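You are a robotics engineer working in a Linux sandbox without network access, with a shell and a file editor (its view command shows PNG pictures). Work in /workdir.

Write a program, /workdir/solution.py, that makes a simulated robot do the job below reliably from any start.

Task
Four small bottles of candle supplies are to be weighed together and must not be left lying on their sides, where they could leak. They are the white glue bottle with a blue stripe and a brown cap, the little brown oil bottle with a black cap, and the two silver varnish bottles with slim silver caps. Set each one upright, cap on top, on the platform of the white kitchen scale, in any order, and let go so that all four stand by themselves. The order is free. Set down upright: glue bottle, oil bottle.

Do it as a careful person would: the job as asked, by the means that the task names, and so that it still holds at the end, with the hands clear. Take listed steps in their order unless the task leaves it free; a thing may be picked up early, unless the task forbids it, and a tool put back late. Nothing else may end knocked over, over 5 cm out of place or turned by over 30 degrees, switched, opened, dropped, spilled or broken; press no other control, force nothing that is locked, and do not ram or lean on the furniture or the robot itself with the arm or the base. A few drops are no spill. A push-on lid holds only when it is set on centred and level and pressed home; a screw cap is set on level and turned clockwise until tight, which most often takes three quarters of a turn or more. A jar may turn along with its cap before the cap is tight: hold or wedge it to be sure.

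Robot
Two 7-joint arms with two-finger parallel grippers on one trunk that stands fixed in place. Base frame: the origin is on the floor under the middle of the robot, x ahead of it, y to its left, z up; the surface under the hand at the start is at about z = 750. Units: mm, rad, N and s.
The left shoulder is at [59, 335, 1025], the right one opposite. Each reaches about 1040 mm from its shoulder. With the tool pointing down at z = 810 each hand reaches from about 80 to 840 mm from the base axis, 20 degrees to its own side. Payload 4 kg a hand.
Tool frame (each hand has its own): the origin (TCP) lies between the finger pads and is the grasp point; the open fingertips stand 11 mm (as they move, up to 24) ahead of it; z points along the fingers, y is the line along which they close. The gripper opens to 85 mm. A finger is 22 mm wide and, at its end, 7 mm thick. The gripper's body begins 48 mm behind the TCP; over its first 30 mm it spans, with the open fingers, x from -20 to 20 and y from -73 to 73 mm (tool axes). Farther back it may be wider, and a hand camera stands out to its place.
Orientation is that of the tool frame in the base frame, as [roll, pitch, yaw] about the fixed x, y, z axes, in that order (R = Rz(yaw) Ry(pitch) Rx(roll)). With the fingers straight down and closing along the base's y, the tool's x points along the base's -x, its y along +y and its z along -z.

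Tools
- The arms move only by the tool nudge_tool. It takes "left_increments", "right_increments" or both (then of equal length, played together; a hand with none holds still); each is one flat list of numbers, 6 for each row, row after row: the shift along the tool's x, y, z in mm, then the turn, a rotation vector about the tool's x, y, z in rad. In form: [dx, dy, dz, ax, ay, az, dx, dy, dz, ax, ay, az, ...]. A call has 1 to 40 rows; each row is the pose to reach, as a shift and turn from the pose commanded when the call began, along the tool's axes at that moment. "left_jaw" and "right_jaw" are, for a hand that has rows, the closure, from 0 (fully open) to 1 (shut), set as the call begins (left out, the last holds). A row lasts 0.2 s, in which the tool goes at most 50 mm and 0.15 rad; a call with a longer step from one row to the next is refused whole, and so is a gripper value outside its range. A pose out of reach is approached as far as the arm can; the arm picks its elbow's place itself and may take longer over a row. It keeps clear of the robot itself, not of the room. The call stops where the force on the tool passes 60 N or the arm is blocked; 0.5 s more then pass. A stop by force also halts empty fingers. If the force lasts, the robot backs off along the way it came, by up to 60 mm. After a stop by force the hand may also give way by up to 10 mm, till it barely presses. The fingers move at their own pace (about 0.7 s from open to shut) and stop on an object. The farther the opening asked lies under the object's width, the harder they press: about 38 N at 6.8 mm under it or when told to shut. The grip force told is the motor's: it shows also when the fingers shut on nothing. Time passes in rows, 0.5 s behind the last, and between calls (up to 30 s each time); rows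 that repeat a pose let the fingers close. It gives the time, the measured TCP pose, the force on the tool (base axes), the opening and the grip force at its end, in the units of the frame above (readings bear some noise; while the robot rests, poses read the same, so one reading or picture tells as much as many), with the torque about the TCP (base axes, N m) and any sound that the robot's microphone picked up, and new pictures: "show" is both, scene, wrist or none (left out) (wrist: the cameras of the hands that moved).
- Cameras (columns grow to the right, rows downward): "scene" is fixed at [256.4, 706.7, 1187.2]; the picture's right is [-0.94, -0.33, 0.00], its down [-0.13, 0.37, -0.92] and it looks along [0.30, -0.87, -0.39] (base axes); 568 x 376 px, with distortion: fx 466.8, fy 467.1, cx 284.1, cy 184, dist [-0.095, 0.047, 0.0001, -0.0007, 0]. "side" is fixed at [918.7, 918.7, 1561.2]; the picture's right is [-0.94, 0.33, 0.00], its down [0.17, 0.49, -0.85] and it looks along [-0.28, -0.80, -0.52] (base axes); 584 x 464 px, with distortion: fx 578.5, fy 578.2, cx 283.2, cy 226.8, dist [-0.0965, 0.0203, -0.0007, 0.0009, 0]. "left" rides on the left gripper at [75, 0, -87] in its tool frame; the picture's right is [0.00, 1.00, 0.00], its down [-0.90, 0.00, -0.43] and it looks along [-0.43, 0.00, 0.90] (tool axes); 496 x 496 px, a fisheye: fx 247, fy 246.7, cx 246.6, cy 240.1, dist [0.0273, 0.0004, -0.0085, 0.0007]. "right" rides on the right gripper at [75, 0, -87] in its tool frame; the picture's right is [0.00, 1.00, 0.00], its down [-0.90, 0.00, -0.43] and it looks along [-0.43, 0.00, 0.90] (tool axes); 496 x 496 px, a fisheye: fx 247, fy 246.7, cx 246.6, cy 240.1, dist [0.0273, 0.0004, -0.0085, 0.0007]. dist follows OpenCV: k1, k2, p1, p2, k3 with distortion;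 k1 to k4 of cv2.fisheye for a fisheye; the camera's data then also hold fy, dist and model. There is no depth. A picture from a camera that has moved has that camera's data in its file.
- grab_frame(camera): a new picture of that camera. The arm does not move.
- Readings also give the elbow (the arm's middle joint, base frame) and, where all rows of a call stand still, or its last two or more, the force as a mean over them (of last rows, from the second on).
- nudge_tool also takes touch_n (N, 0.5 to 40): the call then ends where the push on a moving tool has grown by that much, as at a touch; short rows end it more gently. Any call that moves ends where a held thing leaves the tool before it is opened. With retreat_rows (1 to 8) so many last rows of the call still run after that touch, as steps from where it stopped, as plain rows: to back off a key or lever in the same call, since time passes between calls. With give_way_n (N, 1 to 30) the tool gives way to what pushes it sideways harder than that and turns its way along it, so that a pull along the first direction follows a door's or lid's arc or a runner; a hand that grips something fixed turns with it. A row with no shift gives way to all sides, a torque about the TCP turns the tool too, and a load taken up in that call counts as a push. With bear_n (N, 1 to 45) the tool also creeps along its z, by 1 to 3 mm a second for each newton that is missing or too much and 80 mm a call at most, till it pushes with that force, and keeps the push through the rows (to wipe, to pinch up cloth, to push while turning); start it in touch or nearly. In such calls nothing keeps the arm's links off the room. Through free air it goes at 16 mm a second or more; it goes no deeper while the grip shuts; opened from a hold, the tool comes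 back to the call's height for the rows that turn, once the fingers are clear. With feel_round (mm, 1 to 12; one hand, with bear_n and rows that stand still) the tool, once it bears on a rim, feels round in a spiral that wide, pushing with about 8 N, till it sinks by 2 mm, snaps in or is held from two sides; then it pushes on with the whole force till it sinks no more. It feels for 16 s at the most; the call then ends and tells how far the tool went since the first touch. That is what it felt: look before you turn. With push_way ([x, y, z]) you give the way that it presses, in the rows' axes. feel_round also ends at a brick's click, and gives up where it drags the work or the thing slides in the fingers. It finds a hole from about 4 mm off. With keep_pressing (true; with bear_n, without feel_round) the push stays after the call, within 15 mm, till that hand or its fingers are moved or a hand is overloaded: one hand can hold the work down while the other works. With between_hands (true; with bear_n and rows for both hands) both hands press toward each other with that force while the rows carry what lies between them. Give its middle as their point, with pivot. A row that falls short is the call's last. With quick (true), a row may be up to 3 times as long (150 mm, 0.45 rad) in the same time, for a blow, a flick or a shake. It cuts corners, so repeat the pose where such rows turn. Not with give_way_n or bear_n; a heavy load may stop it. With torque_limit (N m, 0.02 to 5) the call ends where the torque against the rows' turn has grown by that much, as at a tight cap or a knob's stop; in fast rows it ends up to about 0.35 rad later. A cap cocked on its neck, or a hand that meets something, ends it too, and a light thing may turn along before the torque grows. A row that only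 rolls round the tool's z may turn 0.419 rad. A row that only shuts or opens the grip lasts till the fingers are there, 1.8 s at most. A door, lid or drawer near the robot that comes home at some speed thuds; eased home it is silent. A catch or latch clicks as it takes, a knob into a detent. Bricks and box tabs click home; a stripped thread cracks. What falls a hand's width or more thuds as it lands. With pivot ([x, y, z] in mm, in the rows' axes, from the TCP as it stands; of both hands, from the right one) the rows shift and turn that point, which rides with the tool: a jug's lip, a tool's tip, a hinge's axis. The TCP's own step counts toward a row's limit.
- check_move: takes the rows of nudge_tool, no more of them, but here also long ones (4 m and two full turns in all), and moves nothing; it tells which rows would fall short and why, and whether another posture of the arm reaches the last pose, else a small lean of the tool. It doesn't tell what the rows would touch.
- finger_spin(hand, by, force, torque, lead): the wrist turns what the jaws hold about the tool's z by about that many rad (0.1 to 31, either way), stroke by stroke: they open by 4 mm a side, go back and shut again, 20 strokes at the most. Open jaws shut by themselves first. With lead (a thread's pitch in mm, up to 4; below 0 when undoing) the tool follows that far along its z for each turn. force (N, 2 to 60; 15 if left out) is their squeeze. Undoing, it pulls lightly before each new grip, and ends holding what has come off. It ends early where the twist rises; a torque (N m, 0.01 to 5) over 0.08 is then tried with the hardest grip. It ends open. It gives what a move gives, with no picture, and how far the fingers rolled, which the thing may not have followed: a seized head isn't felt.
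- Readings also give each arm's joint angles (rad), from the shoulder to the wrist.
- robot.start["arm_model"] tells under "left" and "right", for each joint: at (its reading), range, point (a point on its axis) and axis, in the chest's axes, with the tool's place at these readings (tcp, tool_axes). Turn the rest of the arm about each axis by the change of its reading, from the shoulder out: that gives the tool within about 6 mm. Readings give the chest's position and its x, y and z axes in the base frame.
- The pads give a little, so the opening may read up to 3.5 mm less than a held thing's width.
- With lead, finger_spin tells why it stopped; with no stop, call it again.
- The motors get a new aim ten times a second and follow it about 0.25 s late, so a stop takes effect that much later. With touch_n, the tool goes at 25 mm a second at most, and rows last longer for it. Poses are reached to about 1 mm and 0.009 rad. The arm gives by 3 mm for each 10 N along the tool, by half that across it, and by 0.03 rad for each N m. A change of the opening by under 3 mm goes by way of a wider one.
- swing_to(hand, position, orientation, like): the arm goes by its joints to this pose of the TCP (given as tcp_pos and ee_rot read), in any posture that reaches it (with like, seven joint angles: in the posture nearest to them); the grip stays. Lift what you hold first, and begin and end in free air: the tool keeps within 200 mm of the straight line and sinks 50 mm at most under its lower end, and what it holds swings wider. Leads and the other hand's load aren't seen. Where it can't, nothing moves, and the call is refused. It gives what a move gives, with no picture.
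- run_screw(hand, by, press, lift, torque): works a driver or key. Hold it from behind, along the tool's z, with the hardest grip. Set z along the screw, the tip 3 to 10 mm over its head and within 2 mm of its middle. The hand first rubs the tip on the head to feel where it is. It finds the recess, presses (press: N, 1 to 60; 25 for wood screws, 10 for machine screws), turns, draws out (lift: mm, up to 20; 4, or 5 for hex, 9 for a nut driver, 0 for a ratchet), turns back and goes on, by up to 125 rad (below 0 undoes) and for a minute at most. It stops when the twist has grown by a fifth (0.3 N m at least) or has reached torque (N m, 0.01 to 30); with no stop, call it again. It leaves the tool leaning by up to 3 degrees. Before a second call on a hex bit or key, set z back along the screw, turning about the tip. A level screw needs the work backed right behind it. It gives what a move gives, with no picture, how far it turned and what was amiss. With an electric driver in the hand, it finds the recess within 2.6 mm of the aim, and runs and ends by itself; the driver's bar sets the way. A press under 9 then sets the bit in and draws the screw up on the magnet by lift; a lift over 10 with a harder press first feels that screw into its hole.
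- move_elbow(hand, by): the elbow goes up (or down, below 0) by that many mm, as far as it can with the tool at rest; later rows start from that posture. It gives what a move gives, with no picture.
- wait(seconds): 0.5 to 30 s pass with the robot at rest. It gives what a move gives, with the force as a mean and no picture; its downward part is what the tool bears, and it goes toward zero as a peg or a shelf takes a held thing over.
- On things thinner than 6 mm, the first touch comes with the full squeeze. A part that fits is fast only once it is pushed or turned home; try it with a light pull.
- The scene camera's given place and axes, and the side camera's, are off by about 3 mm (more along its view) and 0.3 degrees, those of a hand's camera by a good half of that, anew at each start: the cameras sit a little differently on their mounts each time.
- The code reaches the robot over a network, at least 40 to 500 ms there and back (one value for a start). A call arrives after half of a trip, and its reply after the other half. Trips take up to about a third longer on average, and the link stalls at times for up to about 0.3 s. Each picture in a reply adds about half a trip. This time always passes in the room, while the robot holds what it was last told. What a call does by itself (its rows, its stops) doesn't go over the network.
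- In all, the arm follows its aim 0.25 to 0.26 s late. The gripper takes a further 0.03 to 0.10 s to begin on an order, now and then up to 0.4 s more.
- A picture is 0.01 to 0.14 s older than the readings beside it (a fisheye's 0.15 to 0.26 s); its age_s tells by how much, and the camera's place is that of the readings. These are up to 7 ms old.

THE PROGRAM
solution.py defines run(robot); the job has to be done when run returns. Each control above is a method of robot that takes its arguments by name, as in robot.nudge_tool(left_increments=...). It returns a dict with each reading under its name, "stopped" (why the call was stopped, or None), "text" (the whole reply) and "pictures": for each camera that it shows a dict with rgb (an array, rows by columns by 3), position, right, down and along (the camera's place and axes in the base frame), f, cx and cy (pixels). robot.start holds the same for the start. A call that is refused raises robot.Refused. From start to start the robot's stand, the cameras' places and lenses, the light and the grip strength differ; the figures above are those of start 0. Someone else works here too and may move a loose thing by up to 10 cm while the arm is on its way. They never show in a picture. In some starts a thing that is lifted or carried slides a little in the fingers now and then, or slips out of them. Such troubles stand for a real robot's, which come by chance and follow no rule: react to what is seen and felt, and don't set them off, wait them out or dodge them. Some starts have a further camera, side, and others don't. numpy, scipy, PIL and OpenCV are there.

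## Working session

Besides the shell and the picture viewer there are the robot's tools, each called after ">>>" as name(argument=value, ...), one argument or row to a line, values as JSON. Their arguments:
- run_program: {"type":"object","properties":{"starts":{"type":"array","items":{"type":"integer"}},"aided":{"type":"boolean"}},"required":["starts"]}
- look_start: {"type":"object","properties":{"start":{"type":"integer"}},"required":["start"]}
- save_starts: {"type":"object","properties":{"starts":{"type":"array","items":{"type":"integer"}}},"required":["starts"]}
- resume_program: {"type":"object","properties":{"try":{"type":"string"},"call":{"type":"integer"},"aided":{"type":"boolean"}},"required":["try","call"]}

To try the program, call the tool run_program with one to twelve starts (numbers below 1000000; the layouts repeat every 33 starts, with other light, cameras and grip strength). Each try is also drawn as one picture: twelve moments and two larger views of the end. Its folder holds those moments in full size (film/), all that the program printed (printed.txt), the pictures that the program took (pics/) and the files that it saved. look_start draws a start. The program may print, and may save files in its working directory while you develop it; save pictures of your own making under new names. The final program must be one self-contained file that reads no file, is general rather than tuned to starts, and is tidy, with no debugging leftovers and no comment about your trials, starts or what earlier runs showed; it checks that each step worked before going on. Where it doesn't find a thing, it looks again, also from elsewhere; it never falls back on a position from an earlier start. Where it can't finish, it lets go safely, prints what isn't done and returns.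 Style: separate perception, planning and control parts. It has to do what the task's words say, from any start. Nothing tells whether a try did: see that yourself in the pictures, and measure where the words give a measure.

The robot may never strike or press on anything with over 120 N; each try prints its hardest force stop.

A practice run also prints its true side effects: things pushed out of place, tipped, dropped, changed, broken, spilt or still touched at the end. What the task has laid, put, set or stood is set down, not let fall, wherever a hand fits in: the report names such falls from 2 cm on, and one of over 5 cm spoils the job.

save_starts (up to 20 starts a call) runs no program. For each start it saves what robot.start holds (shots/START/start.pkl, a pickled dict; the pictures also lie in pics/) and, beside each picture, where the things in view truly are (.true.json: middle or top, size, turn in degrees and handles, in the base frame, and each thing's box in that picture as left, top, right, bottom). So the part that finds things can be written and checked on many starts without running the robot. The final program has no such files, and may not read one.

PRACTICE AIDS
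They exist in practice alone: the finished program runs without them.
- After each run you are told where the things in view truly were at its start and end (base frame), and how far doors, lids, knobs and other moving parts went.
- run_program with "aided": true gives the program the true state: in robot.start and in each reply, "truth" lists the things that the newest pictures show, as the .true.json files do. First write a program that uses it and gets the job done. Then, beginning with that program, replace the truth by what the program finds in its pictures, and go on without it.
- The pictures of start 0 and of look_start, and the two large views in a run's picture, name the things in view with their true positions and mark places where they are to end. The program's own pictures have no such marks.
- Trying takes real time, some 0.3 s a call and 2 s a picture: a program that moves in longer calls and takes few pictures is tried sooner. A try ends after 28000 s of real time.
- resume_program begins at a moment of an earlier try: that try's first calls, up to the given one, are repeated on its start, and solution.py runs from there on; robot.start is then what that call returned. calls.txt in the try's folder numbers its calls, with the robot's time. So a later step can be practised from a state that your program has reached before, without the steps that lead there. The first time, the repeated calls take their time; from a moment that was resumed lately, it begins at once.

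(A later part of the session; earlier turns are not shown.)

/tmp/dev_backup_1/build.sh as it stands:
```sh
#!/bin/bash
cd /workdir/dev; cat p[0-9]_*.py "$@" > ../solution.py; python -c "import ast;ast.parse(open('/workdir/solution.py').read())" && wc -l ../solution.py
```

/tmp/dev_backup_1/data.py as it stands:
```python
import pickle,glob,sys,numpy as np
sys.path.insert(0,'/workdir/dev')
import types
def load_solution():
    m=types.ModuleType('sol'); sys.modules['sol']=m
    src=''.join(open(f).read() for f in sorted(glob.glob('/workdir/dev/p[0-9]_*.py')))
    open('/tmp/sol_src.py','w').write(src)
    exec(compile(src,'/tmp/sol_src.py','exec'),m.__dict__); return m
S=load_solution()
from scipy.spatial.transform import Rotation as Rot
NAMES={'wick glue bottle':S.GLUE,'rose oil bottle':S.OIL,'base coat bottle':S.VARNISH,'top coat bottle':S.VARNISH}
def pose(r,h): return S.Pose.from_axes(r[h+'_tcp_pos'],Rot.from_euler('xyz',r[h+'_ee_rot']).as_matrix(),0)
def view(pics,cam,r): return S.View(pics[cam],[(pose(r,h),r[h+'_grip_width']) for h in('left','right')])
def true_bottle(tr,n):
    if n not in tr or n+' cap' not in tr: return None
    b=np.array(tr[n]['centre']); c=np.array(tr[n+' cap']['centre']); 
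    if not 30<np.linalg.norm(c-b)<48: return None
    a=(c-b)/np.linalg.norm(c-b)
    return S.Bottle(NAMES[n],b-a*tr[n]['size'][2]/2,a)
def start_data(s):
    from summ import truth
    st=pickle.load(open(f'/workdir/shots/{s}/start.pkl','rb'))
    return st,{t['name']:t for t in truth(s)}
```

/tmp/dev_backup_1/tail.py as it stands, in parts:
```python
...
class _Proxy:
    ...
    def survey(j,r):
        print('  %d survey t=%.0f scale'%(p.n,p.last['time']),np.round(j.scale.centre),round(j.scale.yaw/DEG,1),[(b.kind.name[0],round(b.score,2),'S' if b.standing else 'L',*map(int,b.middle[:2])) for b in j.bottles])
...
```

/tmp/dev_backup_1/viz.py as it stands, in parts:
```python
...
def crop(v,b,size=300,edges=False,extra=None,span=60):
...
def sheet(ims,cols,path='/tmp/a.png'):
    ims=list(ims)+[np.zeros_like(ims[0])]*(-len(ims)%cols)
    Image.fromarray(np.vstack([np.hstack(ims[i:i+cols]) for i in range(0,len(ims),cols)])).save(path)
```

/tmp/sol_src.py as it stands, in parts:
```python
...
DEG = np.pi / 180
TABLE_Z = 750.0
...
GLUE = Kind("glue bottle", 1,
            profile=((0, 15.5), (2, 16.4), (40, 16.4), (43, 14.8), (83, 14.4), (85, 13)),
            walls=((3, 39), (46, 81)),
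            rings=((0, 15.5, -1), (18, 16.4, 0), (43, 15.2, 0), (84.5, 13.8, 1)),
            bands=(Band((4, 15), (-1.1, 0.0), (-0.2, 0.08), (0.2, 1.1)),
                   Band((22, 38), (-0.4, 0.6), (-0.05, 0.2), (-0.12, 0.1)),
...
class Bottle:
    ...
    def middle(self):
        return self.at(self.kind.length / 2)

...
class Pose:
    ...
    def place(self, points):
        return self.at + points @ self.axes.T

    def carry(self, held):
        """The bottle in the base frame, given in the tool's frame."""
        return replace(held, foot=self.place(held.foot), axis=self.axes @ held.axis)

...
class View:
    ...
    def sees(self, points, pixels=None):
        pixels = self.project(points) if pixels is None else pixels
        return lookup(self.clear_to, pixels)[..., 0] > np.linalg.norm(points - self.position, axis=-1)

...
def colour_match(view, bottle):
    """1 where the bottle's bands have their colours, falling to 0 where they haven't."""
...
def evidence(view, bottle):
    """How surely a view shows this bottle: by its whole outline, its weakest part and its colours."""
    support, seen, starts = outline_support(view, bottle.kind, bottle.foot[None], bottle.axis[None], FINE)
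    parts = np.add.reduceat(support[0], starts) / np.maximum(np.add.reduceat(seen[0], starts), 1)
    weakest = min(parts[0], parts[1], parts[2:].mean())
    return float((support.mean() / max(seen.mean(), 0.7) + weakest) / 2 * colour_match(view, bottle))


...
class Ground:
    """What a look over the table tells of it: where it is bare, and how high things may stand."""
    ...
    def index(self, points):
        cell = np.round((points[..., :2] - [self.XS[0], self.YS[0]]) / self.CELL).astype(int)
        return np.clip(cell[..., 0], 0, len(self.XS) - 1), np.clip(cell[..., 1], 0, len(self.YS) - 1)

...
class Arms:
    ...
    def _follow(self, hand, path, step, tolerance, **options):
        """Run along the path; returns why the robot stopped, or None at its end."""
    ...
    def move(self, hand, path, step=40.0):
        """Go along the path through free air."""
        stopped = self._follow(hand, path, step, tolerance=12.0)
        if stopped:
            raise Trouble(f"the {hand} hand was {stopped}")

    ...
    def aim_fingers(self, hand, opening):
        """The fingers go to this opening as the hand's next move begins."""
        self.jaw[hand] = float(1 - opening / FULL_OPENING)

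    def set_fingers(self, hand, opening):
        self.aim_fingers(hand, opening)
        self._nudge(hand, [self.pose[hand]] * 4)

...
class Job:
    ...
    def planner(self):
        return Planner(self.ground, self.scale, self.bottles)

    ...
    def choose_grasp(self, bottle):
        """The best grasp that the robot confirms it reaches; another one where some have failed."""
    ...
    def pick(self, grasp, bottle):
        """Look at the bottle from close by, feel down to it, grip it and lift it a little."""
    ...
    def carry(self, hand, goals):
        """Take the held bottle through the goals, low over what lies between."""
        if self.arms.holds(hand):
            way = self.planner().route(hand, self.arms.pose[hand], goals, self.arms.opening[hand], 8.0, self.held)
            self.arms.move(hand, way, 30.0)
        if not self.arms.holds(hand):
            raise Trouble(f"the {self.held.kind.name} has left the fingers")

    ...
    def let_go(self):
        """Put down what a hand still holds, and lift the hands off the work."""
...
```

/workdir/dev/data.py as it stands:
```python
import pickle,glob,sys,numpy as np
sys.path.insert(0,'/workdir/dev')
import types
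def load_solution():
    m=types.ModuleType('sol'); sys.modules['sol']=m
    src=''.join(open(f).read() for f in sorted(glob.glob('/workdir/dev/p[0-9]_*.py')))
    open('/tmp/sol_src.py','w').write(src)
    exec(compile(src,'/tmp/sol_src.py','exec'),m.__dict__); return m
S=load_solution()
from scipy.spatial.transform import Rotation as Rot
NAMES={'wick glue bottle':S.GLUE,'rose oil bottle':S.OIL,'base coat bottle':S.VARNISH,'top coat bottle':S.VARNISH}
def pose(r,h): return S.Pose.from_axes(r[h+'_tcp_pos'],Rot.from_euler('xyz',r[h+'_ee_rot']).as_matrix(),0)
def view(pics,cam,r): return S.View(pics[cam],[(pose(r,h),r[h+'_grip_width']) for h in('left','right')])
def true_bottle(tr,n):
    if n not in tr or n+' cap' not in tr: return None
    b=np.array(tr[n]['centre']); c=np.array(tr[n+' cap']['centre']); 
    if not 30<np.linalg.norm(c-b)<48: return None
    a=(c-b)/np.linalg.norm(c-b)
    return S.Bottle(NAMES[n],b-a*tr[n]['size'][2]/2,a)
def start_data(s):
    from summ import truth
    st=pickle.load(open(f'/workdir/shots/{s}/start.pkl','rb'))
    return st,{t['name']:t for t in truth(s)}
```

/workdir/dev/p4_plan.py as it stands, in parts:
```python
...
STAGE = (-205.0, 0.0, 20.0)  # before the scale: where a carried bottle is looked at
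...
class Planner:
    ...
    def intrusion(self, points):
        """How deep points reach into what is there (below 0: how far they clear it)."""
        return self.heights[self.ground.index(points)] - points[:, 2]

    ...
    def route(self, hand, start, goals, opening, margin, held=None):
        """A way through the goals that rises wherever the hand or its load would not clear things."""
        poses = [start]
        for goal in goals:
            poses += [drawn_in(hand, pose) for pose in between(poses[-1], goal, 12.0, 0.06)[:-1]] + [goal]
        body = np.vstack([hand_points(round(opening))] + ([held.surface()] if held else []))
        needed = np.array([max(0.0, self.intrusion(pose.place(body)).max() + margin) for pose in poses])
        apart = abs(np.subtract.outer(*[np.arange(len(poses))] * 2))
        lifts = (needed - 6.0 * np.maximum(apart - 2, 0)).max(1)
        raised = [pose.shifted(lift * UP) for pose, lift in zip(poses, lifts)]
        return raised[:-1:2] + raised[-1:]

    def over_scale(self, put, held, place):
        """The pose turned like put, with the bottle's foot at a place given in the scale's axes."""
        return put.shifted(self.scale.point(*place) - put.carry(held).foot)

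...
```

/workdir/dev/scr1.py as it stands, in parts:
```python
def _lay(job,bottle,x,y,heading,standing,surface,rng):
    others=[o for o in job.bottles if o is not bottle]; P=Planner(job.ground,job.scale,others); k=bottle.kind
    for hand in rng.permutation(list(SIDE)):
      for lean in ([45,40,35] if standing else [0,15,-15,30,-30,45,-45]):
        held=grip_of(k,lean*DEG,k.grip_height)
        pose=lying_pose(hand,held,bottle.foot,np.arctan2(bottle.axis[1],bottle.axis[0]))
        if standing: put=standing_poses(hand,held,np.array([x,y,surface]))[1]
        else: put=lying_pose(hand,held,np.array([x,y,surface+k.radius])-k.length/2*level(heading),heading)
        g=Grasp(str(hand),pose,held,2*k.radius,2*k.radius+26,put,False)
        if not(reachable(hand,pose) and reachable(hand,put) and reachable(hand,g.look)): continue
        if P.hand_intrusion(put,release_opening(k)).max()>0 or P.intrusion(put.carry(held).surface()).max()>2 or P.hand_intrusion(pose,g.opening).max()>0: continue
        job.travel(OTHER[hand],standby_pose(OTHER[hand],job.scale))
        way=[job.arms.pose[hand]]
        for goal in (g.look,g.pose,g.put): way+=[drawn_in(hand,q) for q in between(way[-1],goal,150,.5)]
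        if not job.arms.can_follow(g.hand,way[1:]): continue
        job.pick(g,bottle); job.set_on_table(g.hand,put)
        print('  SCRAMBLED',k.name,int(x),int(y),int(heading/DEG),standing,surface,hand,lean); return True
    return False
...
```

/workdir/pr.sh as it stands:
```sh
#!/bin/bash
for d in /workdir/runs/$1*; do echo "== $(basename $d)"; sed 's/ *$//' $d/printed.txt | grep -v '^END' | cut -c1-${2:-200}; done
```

View /workdir/runs/015_start46/film.png

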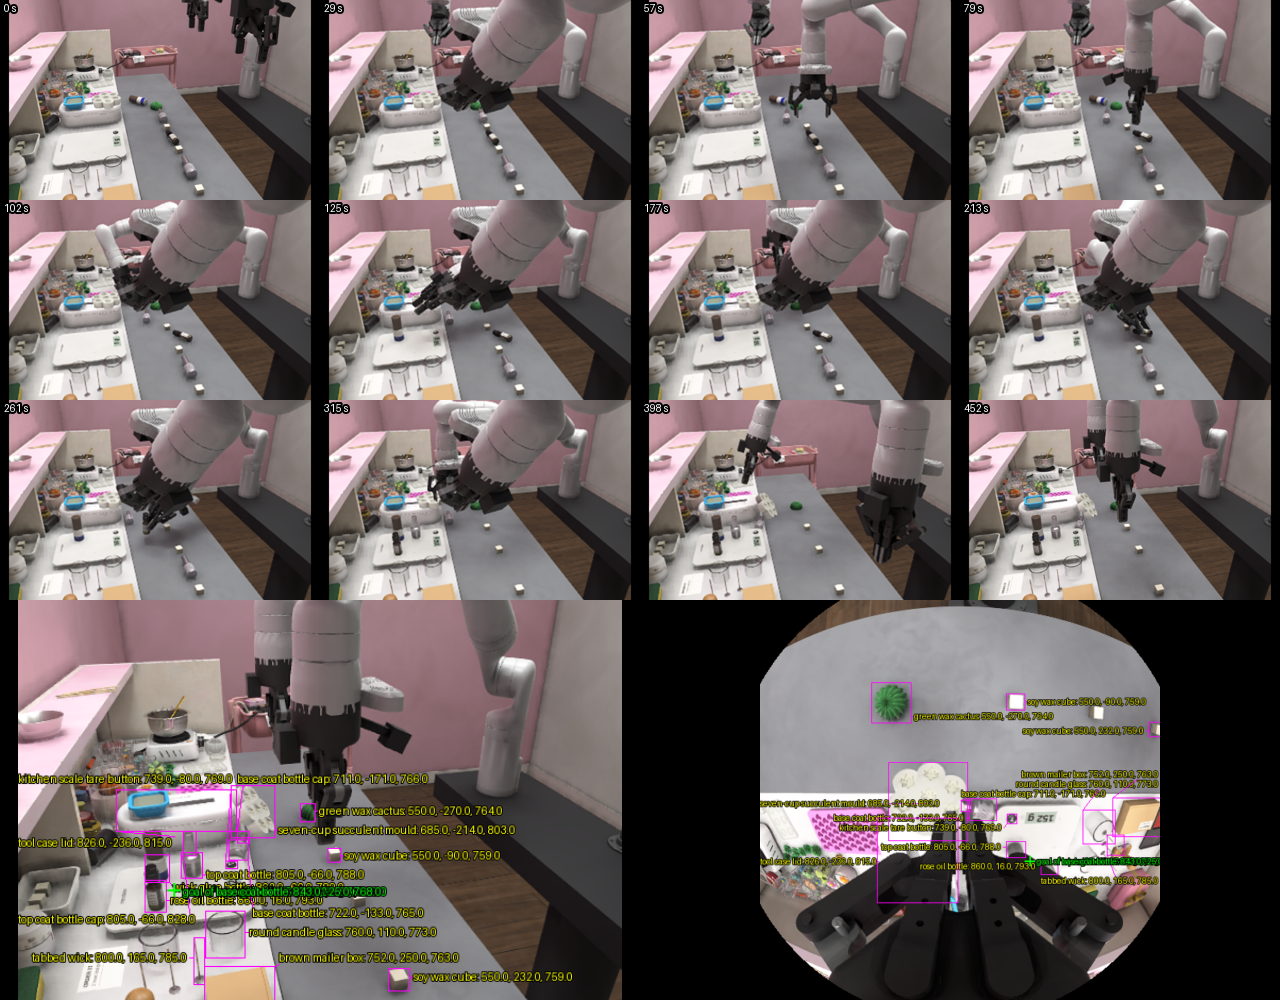

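```bash
cd /workdir; ./pr.sh 015_start46 170 | head -40; cd dev; cat > t22.py <<'EOF'
import pickle, sys, numpy as np
from data import *
log=pickle.load(open('/workdir/runs/015_start46/log.pkl','rb'))
for e in log:
    f=e[4]; print(e[0],e[1][:9],list(e[2])[0][0],'t=%.0f'%e[3]['time'],[(n[:9],np.round(f[n]['centre']).astype(int).tolist()) for n in ('base coat bottle','seven-cup succulent mould','white tool case') if n in f])
EOF
python t22.py
```

```text
== 015_start46
  8 survey t=10 scale [841. -25. 768.] 0.1 [('g', 0.86, 'L', 618, -336), ('o', 0.84, 'L', 549, -21), ('v', 0.54, 'L', 547, 140), ('v', 0.49, 'L', 547, -177)]
   CHECK 10 left hand would fall short: row 7, 8, 9, 10, 11, 12 (row 7: joint 7 at its end (1 is at the shoulder); short by 12.0 mm and 1.728 rad; another posture of the 
   CHECK 11 left hand would fall short: row 7, 8, 9, 10, 11, 12 (row 7: joint 7 at its end (1 is at the shoulder); short by 13.0 mm and 1.693 rad; another posture of the 
   CHECK 12 left hand would fall short: row 7, 8, 9, 10, 11, 12 (row 7: joint 7 at its end (1 is at the shoulder); short by 13.0 mm and 1.693 rad; another posture of the 
  16 close varn 0.74 [ 548 -136  765] tilt 90 err [0 1 1] 1.4 true tilt 88
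  SCRAMBLED varnish bottle 608 -183 -100 False 750.0 right 0
  28 close oil  0.68 [547  21 762] tilt 90 err [ 0  5 -1] 1.9 true tilt 92
  SCRAMBLED oil bottle 511 -15 -55 False 750.0 left 0
  ---- moved at call 35
  42 grasp glue right lean 30 yaw -45 open 55 put yaw 8 True
  44 close glue 0.94 [ 588 -307  766] tilt 90 err [-1  0  0] 0.4 true tilt 90
  50 held w28.6 glue 0.78 [642 -26 794] tilt 2 err [4 1 4] 1.6 true tilt 0
  53 held w28.6 glue 0.75 [863 -66 773] tilt 1 err [2 0 5] 1.8 true tilt 2
  56 stood glue 0.91 [865 -72 768] tilt 0 err [ 3 -6  0] 0.0 true tilt 0
  58 grasp varn right lean 45 yaw -90 open 57 put yaw 14 True
Looking again, since the varnish bottle isn't where it was.
  69 survey t=148 scale [841. -25. 768.] 0.1 [('g', 0.89, 'S', 859, -66), ('o', 0.74, 'L', 513, -20), ('v', 0.61, 'L', 677, -189), ('v', 0.53, 'L', 547, 141)]
  71 grasp varn right lean 15 yaw -91 open 32 put yaw -90 False
  73 close varn 0.63 [ 680 -149  765] tilt 90 err [-1  2  1] 1.5 true tilt 88
Looking again, since the fingers met something on their way to the varnish bottle.
  83 survey t=187 scale [841. -25. 768.] 0.2 [('g', 0.93, 'S', 860, -66), ('o', 0.73, 'L', 513, -20), ('v', 0.6, 'L', 677, -189), ('v', 0.54, 'L', 547, 141)]
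  85 grasp oil  right lean 45 yaw -55 open 49 put yaw 14 True
  87 close oil  0.78 [492  10 762] tilt 90 err [-2  0 -1] 1.8 true tilt 92
   STOP 91 stopped in row 11 (right hand): the held thing left the tool; the commanded pose is now the measured one
Looking again, since the right hand was stopped in row 11 (right hand): the held thing left the tool; the commanded pose is now the measured one.
  100 survey t=231 scale [841. -25. 768.] 0.0 [('g', 0.91, 'S', 860, -66), ('o', 0.68, 'L', 559, -33), ('v', 0.62, 'L', 677, -189), ('v', 0.53, 'L', 547, 140)]
  102 grasp oil  right lean 45 yaw -34 open 49 put yaw 14 True
  104 close oil  0.81 [529 -13 762] tilt 90 err [ 0 -1 -1] 1.6 true tilt 92
  110 held w22.4 oil  0.62 [642 -23 792] tilt 1 err [3 1 4] 0.8 true tilt 2
  113 held w22.4 oil  0.57 [862  15 772] tilt 0 err [ 1 -1  4] 1.1 true tilt 2
  116 stood oil  0.90 [863  12 768] tilt 0 err [ 3 -4  0] 0.0 true tilt 0
  118 grasp varn right lean 45 yaw -90 open 57 put yaw 10 True
  120 close varn 0.61 [550 183 765] tilt 90 err [0 2 1] 1.4 true tilt 88
  126 held w30.2 varn 0.57 [637 -26 792] tilt 1 err [2 0 4] 1.5 true tilt 2
  129 held w30.2 varn 0.64 [807 -66 772] tilt 2 err [ 1 -1  4] 1.3 true tilt 1
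  132 stood varn 0.63 [807 -72 768] tilt 0 err [ 2 -6  0] 0.0 true tilt 0
  134 grasp varn right lean -5 yaw -91 open 32 put yaw -90 False
  136 close varn 0.67 [ 680 -151  765] tilt 90 err [-1  1  1] 1.7 true tilt 88
Looking again, since the fingers met something on their way to the varnish bottle.
3 look_with r t=4 [('base coat', [548, -158, 765]), ('seven-cup', [761, -213, 836])]
4 look_with l t=4 [('base coat', [548, -158, 765]), ('seven-cup', [761, -213, 836])]
7 look_with r t=10 [('base coat', [548, -158, 765]), ('seven-cup', [761, -213, 836]), ('white too', [823, -225, 778])]
8 look_with l t=10 [('base coat', [548, -158, 765]), ('seven-cup', [761, -213, 836]), ('white too', [823, -225, 778])]
16 look_clos r t=33 [('base coat', [548, -158, 765]), ('seven-cup', [761, -213, 836]), ('white too', [823, -225, 778])]
28 look_clos l t=58 [('base coat', [613, -166, 765]), ('seven-cup', [761, -213, 836])]
39 look_with r t=89 [('base coat', [613, -166, 765]), ('seven-cup', [761, -213, 836])]
40 look_with l t=89 [('base coat', [613, -166, 765]), ('seven-cup', [761, -213, 836])]
44 look_clos r t=98 [('base coat', [613, -166, 765]), ('seven-cup', [761, -213, 836]), ('white too', [823, -225, 778])]
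50 look_at_h l t=112 [('base coat', [680, -172, 765])]
53 look_at_h l t=117 [('base coat', [680, -172, 765])]
56 stand_on_ l t=121 [('base coat', [680, -172, 765]), ('seven-cup', [761, -213, 836])]
60 look_clos r t=131 [('base coat', [680, -172, 765]), ('seven-cup', [761, -213, 836]), ('white too', [823, -225, 778])]
64 look_with r t=142 [('base coat', [680, -172, 765]), ('seven-cup', [761, -213, 836])]
65 look_with l t=142 [('base coat', [680, -172, 765]), ('seven-cup', [761, -213, 836])]
68 look_with r t=148 [('base coat', [680, -172, 765]), ('seven-cup', [761, -213, 836]), ('white too', [823, -225, 778])]
69 look_with l t=148 [('base coat', [680, -172, 765]), ('seven-cup', [761, -213, 836]), ('white too', [823, -225, 778])]
73 look_clos r t=169 [('base coat', [680, -172, 765]), ('seven-cup', [761, -213, 836]), ('white too', [823, -225, 778])]
78 look_with r t=181 [('base coat', [680, -172, 765]), ('seven-cup', [742, -209, 836])]
79 look_with l t=181 [('base coat', [680, -172, 765]), ('seven-cup', [742, -209, 836])]
82 look_with r t=187 [('base coat', [680, -172, 765]), ('seven-cup', [742, -209, 836]), ('white too', [821, -225, 778])]
83 look_with l t=187 [('base coat', [680, -172, 765]), ('seven-cup', [742, -209, 836]), ('white too', [821, -225, 778])]
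87 look_clos r t=206 [('base coat', [680, -172, 765]), ('seven-cup', [742, -209, 836])]
95 look_with r t=226 [('base coat', [680, -172, 765]), ('seven-cup', [742, -209, 836])]
96 look_with l t=226 [('base coat', [680, -172, 765]), ('seven-cup', [742, -209, 836])]
99 look_with r t=231 [('base coat', [680, -172, 765]), ('seven-cup', [742, -209, 836]), ('white too', [821, -225, 778])]
100 look_with l t=231 [('base coat', [680, -172, 765]), ('seven-cup', [742, -209, 836]), ('white too', [821, -225, 778])]
104 look_clos r t=249 [('base coat', [680, -172, 765]), ('seven-cup', [742, -209, 836])]
110 look_at_h l t=264 [('base coat', [680, -172, 765])]
113 look_at_h l t=269 [('base coat', [680, -172, 765])]
116 stand_on_ l t=273 [('base coat', [680, -172, 765])]
120 look_clos r t=282 [('base coat', [680, -172, 765])]
126 look_at_h l t=298 [('base coat', [680, -172, 765])]
129 look_at_h l t=303 [('base coat', [680, -172, 765]), ('seven-cup', [742, -209, 836])]
132 stand_on_ l t=306 [('base coat', [680, -172, 765]), ('seven-cup', [742, -209, 836])]
136 look_clos r t=315 [('base coat', [680, -172, 765]), ('seven-cup', [742, -209, 836]), ('white too', [821, -225, 778])]
141 look_with r t=328 [('base coat', [680, -172, 765]), ('seven-cup', [731, -210, 836])]
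142 look_with l t=328 [('base coat', [680, -172, 765]), ('seven-cup', [731, -210, 836])]
145 look_with r t=333 [('base coat', [680, -172, 765]), ('seven-cup', [731, -210, 836])]
146 look_with l t=333 [('base coat', [680, -172, 765]), ('seven-cup', [731, -210, 836])]
150 look_clos r t=354 [('base coat', [680, -172, 765]), ('seven-cup', [730, -210, 843]), ('white too', [821, -228, 778])]
155 look_with r t=367 [('base coat', [722, -133, 765]), ('seven-cup', [685, -214, 803])]
156 look_with l t=367 [('base coat', [722, -133, 765]), ('seven-cup', [685, -214, 803])]
159 look_with r t=374 [('base coat', [722, -133, 765]), ('seven-cup', [685, -214, 803])]
160 look_with l t=374 [('base coat', [722, -133, 765]), ('seven-cup', [685, -214, 803])]
163 look_with r t=402 [('base coat', [722, -133, 765]), ('seven-cup', [685, -214, 803]), ('white too', [826, -236, 778])]
164 look_with l t=402 [('base coat', [722, -133, 765]), ('seven-cup', [685, -214, 803]), ('white too', [826, -236, 778])]
167 look_with r t=425 [('base coat', [722, -133, 765]), ('seven-cup', [685, -214, 803])]
168 look_with l t=425 [('base coat', [722, -133, 765]), ('seven-cup', [685, -214, 803])]
```

```bash
cd /workdir/dev; cat > t23.py <<'EOF'
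import pickle, glob, numpy as np
for d in sorted(glob.glob('/workdir/runs/*/log.pkl')):
    try: log=pickle.load(open(d,'rb'))
    except Exception: continue
    if not log or len(log[0])!=7: continue
    first={}; moved={}
    for e in log:
        for n,t in e[4].items():
            if 'bottle' in n or 'cube' in n or 'wick' in n: continue
            c=np.array(t.get('centre',t.get('top',[0,0,0])),float)
            first.setdefault(n,c)
            if np.linalg.norm(c-first[n])>6: moved.setdefault(n,(e[0],np.round(c-first[n]).tolist()))
    print(d.split('/')[3],len(first),moved or '',end='; ')
log=pickle.load(open('/workdir/runs/013_start27/log.pkl','rb'))
al={}
for e in log: al.update(e[4])
print()
for n,t in al.items():
    if 'bottle' not in n: print(n,t.get('centre',t.get('top')),t.get('size'),t.get('turn',t.get('yaw')))
EOF
python t23.py
```

```text
007_start16 12 {'round candle glass': (15, [90.0, 5.0, 0.0])}; 007_start17 12 {'round candle glass': (15, [90.0, 5.0, 0.0])}; 009_start16 10 ; 009_start17 10 ; 010_start16 16 {'round candle glass': (7, [90.0, 5.0, 0.0])}; 011_start18 17 {'round candle glass': (7, [90.0, 5.0, 0.0])}; 011_start19 17 {'round candle glass': (7, [90.0, 5.0, 0.0])}; 011_start20 17 {'round candle glass': (7, [90.0, 5.0, 0.0])}; 011_start21 16 {'round candle glass': (7, [90.0, 5.0, 0.0])}; 011_start22 17 {'round candle glass': (7, [90.0, 5.0, 0.0])}; 011_start9 17 {'round candle glass': (7, [90.0, 5.0, 0.0])}; 012_start23 15 {'round candle glass': (7, [90.0, 5.0, 0.0])}; 012_start24 19 {'round candle glass': (7, [90.0, 5.0, 0.0])}; 012_start25 17 {'round candle glass': (7, [90.0, 5.0, 0.0])}; 012_start26 19 {'round candle glass': (7, [90.0, 5.0, 0.0])}; 013_start27 17 {'round candle glass': (7, [90.0, 5.0, 0.0])}; 013_start28 17 {'round candle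 glass': (7, [90.0, 5.0, 0.0])}; 013_start29 17 {'round candle glass': (7, [90.0, 5.0, 0.0])}; 013_start30 17 {'round candle glass': (13, [90.0, 5.0, 0.0])}; 013_start31 16 {'round candle glass': (7, [90.0, 5.0, 0.0])}; 013_start32 17 {'round candle glass': (7, [90.0, 5.0, 0.0])}; 013_start40 17 {'round candle glass': (7, [90.0, 5.0, 0.0])}; 013_start41 17 {'round candle glass': (7, [90.0, 5.0, 0.0])}; 013_start42 17 {'round candle glass': (7, [90.0, 5.0, 0.0])}; 013_start43 17 {'round candle glass': (7, [90.0, 5.0, 0.0])}; 014_start30 16 {'round candle glass': (20, [90.0, 5.0, 0.0])}; 014_start44 17 {'round candle glass': (8, [90.0, 5.0, 0.0])}; 015_start45 18 {'round candle glass': (7, [90.0, 5.0, 0.0])}; 015_start46 17 {'round candle glass': (7, [90.0, 5.0, 0.0]), 'seven-cup succulent mould': (78, [-19.0, 4.0, 0.0]), 'tool case lid': (155, [3.0, -11.0, 0.0]), 'white tool case': (163, [3.0, -11.0, 0.0])}; 015_start47 17 {'round candle glass': (7, [90.0, 5.0, 0.0])}; 015_start48 18 {'round candle glass': (7, [90.0, 5.0, 0.0])}; 
kitchen scale pan [843.0, 25.0, 768.0] [146.0, 140.0] -90.0
seven-cup succulent mould [761.0, -163.0, 836.0] [116.0, 106.0, 24.0] -80.0
green wax cactus [550.0, -220.0, 764.0] [52.0, 52.0, 28.0] -90.0
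soy wax cube [550.0, -40.0, 759.0] [20.0, 20.0, 18.0] -90.0
round candle glass [760.0, 160.0, 773.0] [52.0, 52.0, 45.0] -90.0
tool case lid [823.0, -175.0, 815.0] None None
tabbed wick [832.0, 227.0, 785.0] [15.0, 15.0, 70.0] -90.0
grey-green wax slab [878.0, -155.0, 837.0] [56.0, 56.0, 19.0] -90.0
blue silicone tub [878.0, -155.0, 838.0] [66.0, 66.0, 28.0] -90.0
kitchen scale tare button [739.0, -30.0, 769.0] None None
white tool case [823.0, -175.0, 778.0] [112.0, 215.0, 56.0] -90.0
pink heart mould [784.0, -341.0, 756.0] [189.0, 110.0, 12.0] -87.0
lime wax heart [884.0, -430.0, 798.0] [16.0, 13.0, 10.0] 136.0
black plastic spacer [898.0, -287.0, 753.0] [30.0, 8.0, 6.0] -174.0
rose-shaped wax succulent [851.0, -468.0, 759.0] [30.0, 29.0, 17.0] -90.0
brown mailer box [752.0, 300.0, 763.0] [125.0, 76.0, 26.0] -88.0
rubber stamp [860.0, 300.0, 789.0] [62.0, 32.0, 78.0] -85.0
kitchen scale [825.0, 25.0, 759.0] [170.0, 220.0, 18.0] -90.0
order card [928.0, 166.0, 751.0] None None
```

```bash
cd /workdir/dev && python - <<'EOF'
def sub(f,a,b):
    s=open(f).read(); assert s.count(a)==1,(f,a,s.count(a))
    open(f,'w').write(s.replace(a,b))
f='p4_plan.py'
sub(f,'''        """A way through the goals that rises wherever the hand or its load would not clear things."""
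''','''        """A way through the goals that rises wherever the hand or its load would not clear things.

        It also clears what looked bare, as a loose thing may have been put there since.
        """
''')
sub(f,'''        needed = np.array([max(0.0, self.intrusion(pose.place(body)).max() + margin) for pose in poses])
''','''        placed = np.array([pose.place(body) for pose in poses])
        heights = np.maximum(self.heights[self.ground.index(placed)], TABLE_Z + Ground.TABLE_THINGS)
        needed = ((heights - placed[..., 2]).max(1) + margin).clip(0)
''')
EOF
cat > drop1.py <<'EOF'

# forced slip-outs of the glue bottle on its usual way; it is laid back after each
def _drop(job,hand,goals,share):
    arms=job.arms
    way=job.planner().route(hand,arms.pose[hand],goals,arms.opening[hand],8.0,job.held)
    k=max(1,min(len(way)-1,int(share*len(way))))
    arms.move(hand,way[:k],30.0)
    at=arms.pose[hand].carry(job.held)
    arms.aim_fingers(hand,arms.opening[hand]+10)
    arms._follow(hand,way[k:k+3],30.0,1e9)
    arms.set_fingers(hand,0.0)
    return at
def _drops(job,p):
    rng=np.random.default_rng(int(p.start['left_tcp_pos'][2]*10+p.start['right_tcp_pos'][0]*10))
    job.survey(); home=[b for b in job.bottles if b.kind is GLUE][0]
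    for share in rng.permutation([.25,.4,.55,.7,.85])+rng.uniform(-.07,.07,5):
        try:
            b=[b for b in job.bottles if b.kind is GLUE][0]; job.begun=[]
            g=job.choose_grasp(b); job.pick(g,b)
            at=_drop(job,g.hand,job.way_to_stage(g) if hasattr(job,'way_to_stage') else [job.planner().over_scale(g.put,job.held,STAGE)],share)
            job.let_go(); job.survey()
            b=[b for b in job.bottles if b.kind is GLUE][0]
            print('  DROP %.2f from'%share,np.round(at.middle),'tilt %.0f'%(at.tilt/DEG),'-> ',np.round(b.middle),'standing' if b.standing else 'heading %.0f'%(np.arctan2(b.axis[1],b.axis[0])/DEG))
            if b.standing or not _lay(job,b,*home.middle[:2],np.arctan2(home.axis[1],home.axis[0]),False,750.,rng): print('  not laid back'); break
            job.survey()
        except (Trouble,IndexError) as e:
            print('  drop trouble',repr(e)); job.let_go(); break
    job.begun=[]; print('  ---- drops end at call',p.n)
_before=_drops
EOF
sed -i 's/ or P.hand_intrusion(pose,g.opening).max()>0: continue/ or P.hand_intrusion(pose,g.opening).max()>3: continue/' scr1.py
./build.sh tail.py scr1.py drop1.py
```

```text
1353 ../solution.py
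```

>>> run_program(
  starts=[49,50,51],
  aided=true,
)

```text
start 49: the program ran to its end; ended at 675 s after 264 calls; force stops 0; side effects: none; picture: runs/016_start49/film.png
truly, at the start (base frame, mm): wick glue bottle middle [604.0, -323.0, 766.0], turned -135.0 degrees; kitchen scale pan top [843.0, -25.0, 768.0], turned -90.0 degrees; rose oil bottle middle [550.0, -9.0, 762.0], turned 11.0 degrees; top coat bottle middle [550.0, 161.0, 765.0], turned -90.0 degrees; base coat bottle middle [548.0, -158.0, 765.0], turned -14.0 degrees; top coat bottle cap middle [550.0, 121.0, 766.0], turned -90.0 degrees; base coat bottle cap middle [548.0, -198.0, 766.0], turned -14.0 degrees; soy wax cube middle [550.0, 232.0, 759.0], turned -90.0 degrees; soy wax cube middle [549.0, 53.0, 759.0], turned -86.0 degrees; soy wax cube middle [550.0, -90.0, 759.0], turned -90.0 degrees; green wax cactus middle [550.0, -270.0, 764.0], turned -90.0 degrees; rose oil bottle cap middle [555.0, -45.0, 761.0], turned 11.0 degrees; seven-cup succulent mould middle [761.0, -213.0, 836.0], turned -80.0 degrees; wick glue bottle cap middle [634.0, -353.0, 766.0], turned -135.0 degrees
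truly, at the end (base frame, mm): wick glue bottle middle [870.0, -69.0, 789.0], turned -108.0 degrees; kitchen scale pan top [843.0, -25.0, 768.0], turned -90.0 degrees; rose oil bottle middle [870.0, 15.0, 793.0], turned 36.0 degrees; top coat bottle middle [813.0, -68.0, 788.0], turned 17.0 degrees; base coat bottle middle [810.0, 17.0, 788.0], turned 42.0 degrees; seven-cup succulent mould middle [761.0, -213.0, 836.0], turned -80.0 degrees; soy wax cube middle [550.0, 232.0, 759.0], turned -90.0 degrees; soy wax cube middle [550.0, -90.0, 759.0], turned -90.0 degrees; kitchen scale tare button middle [739.0, -80.0, 769.0], slid to -0.0 (shut 0.0, open 2.0); round candle glass middle [760.0, 110.0, 773.0], turned -90.0 degrees; green wax cactus middle [550.0, -270.0, 764.0], turned -90.0 degrees; top coat bottle cap middle [813.0, -68.0, 828.0], turned 17.0 degrees; tool case lid middle [823.0, -225.0, 815.0], turned to -0.0 degrees (shut 0.0, open 100.0); tabbed wick middle [800.0, 165.0, 785.0], turned -90.0 degrees; brown mailer box middle [752.0, 250.0, 763.0], turned -88.0 degrees; soy wax cube middle [549.0, 53.0, 759.0], turned -86.0 degrees
truly, parts that move: kitchen scale tare button slides from 0 (shut) to 2 (open) mm: -0 at the start, -0 to -0 on the way, -0 at the end; tool case lid turns from 0 (shut) to 100 (open) degrees: -0 at the start, -0 to -0 on the way, -0 at the end

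start 50: the program ran to its end; ended at 672 s after 281 calls; force stops 0; side effects: none; picture: runs/016_start50/film.png
truly, at the start (base frame, mm): wick glue bottle middle [604.0, -273.0, 766.0], turned -135.0 degrees; kitchen scale pan top [843.0, 25.0, 768.0], turned -90.0 degrees; rose oil bottle middle [550.0, 42.0, 762.0], turned 11.0 degrees; top coat bottle middle [550.0, 211.0, 765.0], turned -90.0 degrees; base coat bottle middle [548.0, -108.0, 765.0], turned -14.0 degrees; green wax cactus middle [550.0, -220.0, 764.0], turned -90.0 degrees; base coat bottle cap middle [548.0, -148.0, 766.0], turned -14.0 degrees; top coat bottle cap middle [550.0, 171.0, 766.0], turned -90.0 degrees; wick glue bottle cap middle [634.0, -303.0, 766.0], turned -135.0 degrees; soy wax cube middle [549.0, 103.0, 759.0], turned -86.0 degrees; seven-cup succulent mould middle [761.0, -163.0, 836.0], turned -80.0 degrees; soy wax cube middle [550.0, -40.0, 759.0], turned -90.0 degrees; soy wax cube middle [550.0, 282.0, 759.0], turned -90.0 degrees; rose oil bottle cap middle [555.0, 5.0, 761.0], turned 11.0 degrees; tool case lid middle [823.0, -175.0, 815.0], turned to -0.0 degrees (shut 0.0, open 100.0); kitchen scale tare button middle [739.0, -30.0, 769.0], slid to -0.0 (shut 0.0, open 2.0)
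truly, at the end (base frame, mm): wick glue bottle middle [866.0, -16.0, 789.0], turned -65.0 degrees; kitchen scale pan top [843.0, 25.0, 768.0], turned -90.0 degrees; rose oil bottle middle [805.0, -17.0, 793.0], turned 80.0 degrees; top coat bottle middle [807.0, 67.0, 788.0], turned 19.0 degrees; base coat bottle middle [869.0, 68.0, 788.0], turned 12.0 degrees; seven-cup succulent mould middle [761.0, -163.0, 836.0], turned -80.0 degrees; green wax cactus middle [550.0, -220.0, 764.0], turned -90.0 degrees; soy wax cube middle [549.0, 103.0, 759.0], turned -86.0 degrees; round candle glass middle [760.0, 160.0, 773.0], turned -90.0 degrees; tool case lid middle [823.0, -175.0, 815.0], turned to -0.0 degrees (shut 0.0, open 100.0); top coat bottle cap middle [807.0, 67.0, 828.0], turned 19.0 degrees; soy wax cube middle [550.0, 282.0, 759.0], turned -90.0 degrees; tabbed wick middle [800.0, 215.0, 785.0], turned -90.0 degrees; soy wax cube middle [547.0, -40.0, 759.0], turned -86.0 degrees; kitchen scale tare button middle [739.0, -30.0, 769.0], slid to -0.0 (shut 0.0, open 2.0); rose oil bottle cap middle [805.0, -17.0, 830.0], turned 80.0 degrees
truly, parts that move: tool case lid turns from 0 (shut) to 100 (open) degrees: -0 at the start, -0 to -0 on the way, -0 at the end; kitchen scale tare button slides from 0 (shut) to 2 (open) mm: -0 at the start, -0 to -0 on the way, -0 at the end

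start 51: the program ran to its end; ended at 549 s after 223 calls; force stops 0; side effects: none; picture: runs/016_start51/film.png
truly, at the start (base frame, mm): wick glue bottle middle [604.0, -323.0, 766.0], turned -135.0 degrees; kitchen scale pan top [843.0, -25.0, 768.0], turned -90.0 degrees; rose oil bottle middle [550.0, -9.0, 762.0], turned 11.0 degrees; top coat bottle middle [550.0, 161.0, 765.0], turned -90.0 degrees; base coat bottle middle [548.0, -158.0, 765.0], turned -14.0 degrees; soy wax cube middle [550.0, 232.0, 759.0], turned -90.0 degrees; top coat bottle cap middle [550.0, 121.0, 766.0], turned -90.0 degrees; base coat bottle cap middle [548.0, -198.0, 766.0], turned -14.0 degrees; green wax cactus middle [550.0, -270.0, 764.0], turned -90.0 degrees; soy wax cube middle [549.0, 53.0, 759.0], turned -86.0 degrees; soy wax cube middle [550.0, -90.0, 759.0], turned -90.0 degrees; rose oil bottle cap middle [555.0, -45.0, 761.0], turned 11.0 degrees; wick glue bottle cap middle [634.0, -353.0, 766.0], turned -135.0 degrees
truly, at the end (base frame, mm): wick glue bottle middle [869.0, 16.0, 789.0], turned -50.0 degrees; kitchen scale pan top [843.0, -25.0, 768.0], turned -90.0 degrees; rose oil bottle middle [811.0, -68.0, 793.0], turned 32.0 degrees; top coat bottle middle [810.0, 17.0, 788.0], turned 17.0 degrees; base coat bottle middle [869.0, -67.0, 788.0], turned 21.0 degrees; seven-cup succulent mould middle [761.0, -213.0, 836.0], turned -80.0 degrees; soy wax cube middle [550.0, 232.0, 759.0], turned -90.0 degrees; soy wax cube middle [550.0, -90.0, 759.0], turned -90.0 degrees; kitchen scale tare button middle [739.0, -80.0, 769.0], slid to -0.0 (shut 0.0, open 2.0); round candle glass middle [760.0, 110.0, 773.0], turned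 -90.0 degrees; green wax cactus middle [550.0, -270.0, 764.0], turned -90.0 degrees; tabbed wick middle [800.0, 165.0, 785.0], turned -90.0 degrees; rose oil bottle cap middle [811.0, -68.0, 830.0], turned 32.0 degrees; brown mailer box middle [752.0, 250.0, 763.0], turned -88.0 degrees; tool case lid middle [823.0, -225.0, 815.0], turned to -0.0 degrees (shut 0.0, open 100.0); soy wax cube middle [549.0, 53.0, 759.0], turned -86.0 degrees
truly, parts that move: kitchen scale tare button slides from 0 (shut) to 2 (open) mm: -0 at the start, -0 to -0 on the way, -0 at the end; tool case lid turns from 0 (shut) to 100 (open) degrees: -0 at the start, -0 to -0 on the way, -0 at the end
```

```bash
cd /workdir && ./pr.sh 016 150 | grep -v 'close \|stood\|held w\|CHECK\|survey\|SCRAM'
```

```text
== 016_start49
  10 grasp glue right lean 40 yaw -45 open 59 put yaw 8 True
  DROP 0.51 from [ 628. -203.  828.] tilt 49 ->  [ 661. -187.  766.] heading -5
  48 grasp glue right lean 30 yaw -45 open 55 put yaw 8 True
  DROP 0.89 from [636. -60. 838.] tilt 9 ->  [637. -54. 792.] standing
  not laid back
  ---- drops end at call 65
  75 grasp varn right lean 45 yaw -90 open 57 put yaw 8 True
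   STOP 81 stopped in row 7 (right hand): the held thing left the tool; the commanded pose is now the measured one
Looking again, since the right hand was stopped in row 7 (right hand): the held thing left the tool; the commanded pose is now the measured one.
  92 grasp varn left lean 40 yaw 76 open 57 put yaw -17 True
Looking again, since the varnish bottle isn't where it was.
  105 grasp glue right lean 45 yaw 16 open 59 put yaw 8 True
  121 grasp oil  right lean 45 yaw -82 open 49 put yaw 13 True
  137 grasp varn right lean 40 yaw -90 open 57 put yaw 10 True
  153 grasp varn left lean 30 yaw 76 open 57 put yaw 2 True
Looking again, since the varnish bottle isn't where it was.
  166 grasp varn right lean 40 yaw -283 open 57 put yaw 15 True
Looking again, since the right hand fell short by 63 mm and 1.34 rad.
While letting go, the right hand fell short by 77 mm and 0.01 rad.
  180 grasp varn left lean 35 yaw 76 open 57 put yaw -13 True
Looking again, since the varnish bottle isn't where it was.
  193 grasp varn right lean 45 yaw -103 open 45 put yaw 15 True
   STOP 199 stopped in row 3 (right hand): the held thing left the tool; the commanded pose is now the measured one
Looking again, since the right hand was stopped in row 3 (right hand): the held thing left the tool; the commanded pose is now the measured one.
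  210 grasp varn right lean 45 yaw -105 open 45 put yaw 15 True
   STOP 216 stopped in row 3 (right hand): the held thing left the tool; the commanded pose is now the measured one
Looking again, since the right hand was stopped in row 3 (right hand): the held thing left the tool; the commanded pose is now the measured one.
  227 grasp varn right lean 55 yaw -42 open 57 put yaw 15 True
Looking again, since the varnish bottle isn't where it was.
  240 grasp varn right lean 30 yaw -108 open 45 put yaw 15 True
All four bottles stand on the scale.
time 674.7 calls 264 pics 82
== 016_start50
  10 grasp glue right lean 40 yaw -45 open 59 put yaw 11 True
  DROP 0.25 from [ 622. -229.  817.] tilt 73 ->  [ 628. -234.  766.] heading -35
  48 grasp glue right lean 40 yaw -44 open 59 put yaw 11 True
  DROP 0.69 from [635. -90. 834.] tilt 32 ->  [668. -82. 766.] heading -0
  86 grasp glue right lean 30 yaw -45 open 55 put yaw 11 True
  DROP 0.92 from [635.  -7. 836.] tilt 9 ->  [587. -63. 766.] heading -166
  125 grasp glue right lean 35 yaw -45 open 55 put yaw 11 True
  DROP 0.39 from [ 615. -196.  822.] tilt 62 ->  [ 646. -214.  766.] heading -29
  163 grasp glue right lean 35 yaw -44 open 55 put yaw 11 True
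  DROP 0.48 from [ 621. -155.  828.] tilt 49 ->  [ 657. -149.  766.] heading -1
  ---- drops end at call 199
  209 grasp glue right lean 35 yaw -44 open 59 put yaw 11 True
  225 grasp varn right lean 45 yaw -91 open 57 put yaw 1 True
  241 grasp oil  right lean 45 yaw -94 open 49 put yaw 13 True
  257 grasp varn right lean 45 yaw -90 open 57 put yaw 18 True
All four bottles stand on the scale.
time 672.4 calls 281 pics 78
== 016_start51
  10 grasp glue right lean 30 yaw -45 open 59 put yaw 8 True
  DROP 0.58 from [ 631. -182.  831.] tilt 43 ->  [ 666. -191.  766.] heading -17
  48 grasp glue right lean 35 yaw -45 open 55 put yaw 8 True
  DROP 0.43 from [ 617. -225.  826.] tilt 55 ->  [ 648. -239.  766.] heading -24
  86 grasp glue right lean 40 yaw -45 open 59 put yaw 8 True
  DROP 0.65 from [ 634. -141.  834.] tilt 32 ->  [ 673. -147.  766.] heading -10
  124 grasp glue right lean 35 yaw -45 open 59 put yaw 8 True
  DROP 0.78 from [636. -99. 837.] tilt 20 ->  [ 622. -100.  792.] standing
  not laid back
  ---- drops end at call 141
  151 grasp varn right lean 45 yaw -90 open 57 put yaw 8 True
  167 grasp glue right lean 45 yaw 13 open 59 put yaw 13 True
  183 grasp oil  right lean 45 yaw -82 open 49 put yaw 10 True
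  199 grasp varn right lean 45 yaw -90 open 57 put yaw 15 True
All four bottles stand on the scale.
time 549.1 calls 223 pics 63
```

```bash
cd /workdir && ./pr.sh 016_start49 200 | sed -n '/drops end/,$p' | grep -v 'stood\|held w' | cut -c1-170; cd dev; cat > t24.py <<'EOF'
import pickle, sys, numpy as np
from viz import *
log={e[0]:e for e in pickle.load(open('/workdir/runs/016_start49/log.pkl','rb'))}
ims=[]
for n,e in log.items():
    if 84<n<96 or e[1]=='look_closely' and n>90 or 186<n<192:
        t=true_bottle(e[5],'base coat bottle')
        if t is None or t.standing: continue
        v=view(e[2],list(e[2])[0],e[3])
        if v.sees(t.middle[None])[0] and np.linalg.norm(v.position-t.middle)<400 and len(ims)<12:
            print(n,e[1],np.round(t.middle),round(np.degrees(np.arctan2(t.axis[1],t.axis[0]))),round(S.evidence(v,t),2),round(S.colour_match(v,t),2))
            ims.append(crop(v,t,260,span=80))
sheet(ims,4)
EOF
python t24.py
```

```text
  ---- drops end at call 65
  73 survey t=173 scale [844. -27. 768.] -0.7 [('o', 0.85, 'L', 550, -21), ('g', 0.72, 'S', 637, -53), ('v', 0.56, 'L', 550, 142), ('v', 0.51, 'L', 546, -178)]
  75 grasp varn right lean 45 yaw -90 open 57 put yaw 8 True
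  77 close varn 0.55 [ 547 -137  765] tilt 90 err [-1  1  1] 1.5 true tilt 88
   STOP 81 stopped in row 7 (right hand): the held thing left the tool; the commanded pose is now the measured one
Looking again, since the right hand was stopped in row 7 (right hand): the held thing left the tool; the commanded pose is now the measured one.
  90 survey t=216 scale [844. -27. 768.] -0.4 [('o', 0.86, 'L', 551, -20), ('g', 0.7, 'S', 637, -53), ('v', 0.57, 'L', 534, -198), ('v', 0.56, 'L', 550, 142)]
  92 grasp varn left lean 40 yaw 76 open 57 put yaw -17 True
Looking again, since the varnish bottle isn't where it was.
  103 survey t=251 scale [844. -27. 768.] -0.6 [('o', 0.86, 'L', 551, -20), ('g', 0.71, 'S', 637, -53), ('v', 0.56, 'L', 550, 142), ('v', 0.55, 'L', 534, -197)]
  105 grasp glue right lean 45 yaw 16 open 59 put yaw 8 True
  107 close glue 0.75 [639 -54 750] tilt 0 err [ 1 -1  0] 0.0 true tilt 0
  121 grasp oil  right lean 45 yaw -82 open 49 put yaw 13 True
  123 close oil  0.93 [544  16 762] tilt 90 err [-2  0 -1] 1.6 true tilt 92
  137 grasp varn right lean 40 yaw -90 open 57 put yaw 10 True
  139 close varn 0.58 [548 182 765] tilt 90 err [-2  1  1] 1.4 true tilt 88
  153 grasp varn left lean 30 yaw 76 open 57 put yaw 2 True
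Looking again, since the varnish bottle isn't where it was.
  164 survey t=395 scale [844. -27. 768.] -0.3 [('g', 0.98, 'S', 870, -70), ('o', 0.97, 'S', 869, 13), ('v', 0.75, 'S', 813, -68), ('v', 0.49, 'L', 534, -198)]
  166 grasp varn right lean 40 yaw -283 open 57 put yaw 15 True
Looking again, since the right hand fell short by 63 mm and 1.34 rad.
While letting go, the right hand fell short by 77 mm and 0.01 rad.
  178 survey t=439 scale [844. -26. 768.] 0.2 [('g', 0.97, 'S', 870, -70), ('o', 0.97, 'S', 870, 14), ('v', 0.77, 'S', 813, -69), ('v', 0.5, 'L', 534, -198)]
  180 grasp varn left lean 35 yaw 76 open 57 put yaw -13 True
Looking again, since the varnish bottle isn't where it was.
  191 survey t=478 scale [844. -25. 768.] 0.3 [('o', 0.97, 'S', 870, 14), ('g', 0.97, 'S', 870, -69), ('v', 0.77, 'S', 813, -68), ('v', 0.48, 'L', 540, -199)]
  193 grasp varn right lean 45 yaw -103 open 45 put yaw 15 True
  195 close varn 0.65 [ 548 -158  765] tilt 90 err [-2  2  1] 1.8 true tilt 88
   STOP 199 stopped in row 3 (right hand): the held thing left the tool; the commanded pose is now the measured one
Looking again, since the right hand was stopped in row 3 (right hand): the held thing left the tool; the commanded pose is now the measured one.
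  208 survey t=523 scale [844. -27. 768.] -0.4 [('g', 0.99, 'S', 871, -70), ('o', 0.96, 'S', 870, 14), ('v', 0.76, 'S', 813, -68), ('v', 0.49, 'L', 537, -202)]
  210 grasp varn right lean 45 yaw -105 open 45 put yaw 15 True
  212 close varn 0.65 [ 546 -162  765] tilt 90 err [-2  2  1] 1.6 true tilt 88
   STOP 216 stopped in row 3 (right hand): the held thing left the tool; the commanded pose is now the measured one
Looking again, since the right hand was stopped in row 3 (right hand): the held thing left the tool; the commanded pose is now the measured one.
  225 survey t=569 scale [844. -27. 768.] -0.5 [('o', 0.97, 'S', 870, 14), ('g', 0.97, 'S', 870, -70), ('v', 0.77, 'S', 813, -68), ('v', 0.53, 'S', 546, -179)]
  227 grasp varn right lean 55 yaw -42 open 57 put yaw 15 True
Looking again, since the varnish bottle isn't where it was.
  238 survey t=603 scale [844. -26. 768.] -0.2 [('g', 0.96, 'S', 870, -70), ('o', 0.96, 'S', 870, 14), ('v', 0.76, 'S', 813, -68), ('v', 0.51, 'L', 533, -208)]
  240 grasp varn right lean 30 yaw -108 open 45 put yaw 15 True
  242 close varn 0.62 [ 545 -168  765] tilt 90 err [-2  1  1] 1.6 true tilt 88
  262 survey t=662 scale [844. -27. 768.] -0.4 [('o', 0.96, 'S', 870, 14), ('g', 0.95, 'S', 871, -70), ('v', 0.81, 'S', 811, 17), ('v', 0.76, 'S', 813, -68)]
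All four bottles stand on the scale.
time 674.7 calls 264 pics 82
85 look_with_both [ 541. -199.  765.] -102 0.43 1.0
94 look_closely [ 541. -199.  765.] -102 0.35 1.0
107 look_closely [ 541. -199.  765.] -102 0.5 1.0
155 look_closely [ 541. -199.  765.] -102 0.32 1.0
182 look_closely [ 541. -199.  765.] -102 0.29 1.0
195 look_closely [ 541. -199.  765.] -102 0.13 1.0
212 look_closely [ 538. -201.  765.] -106 0.2 1.0
229 look_closely [ 534. -207.  765.] -109 0.59 1.0
242 look_closely [ 534. -207.  765.] -109 0.35 1.0
```

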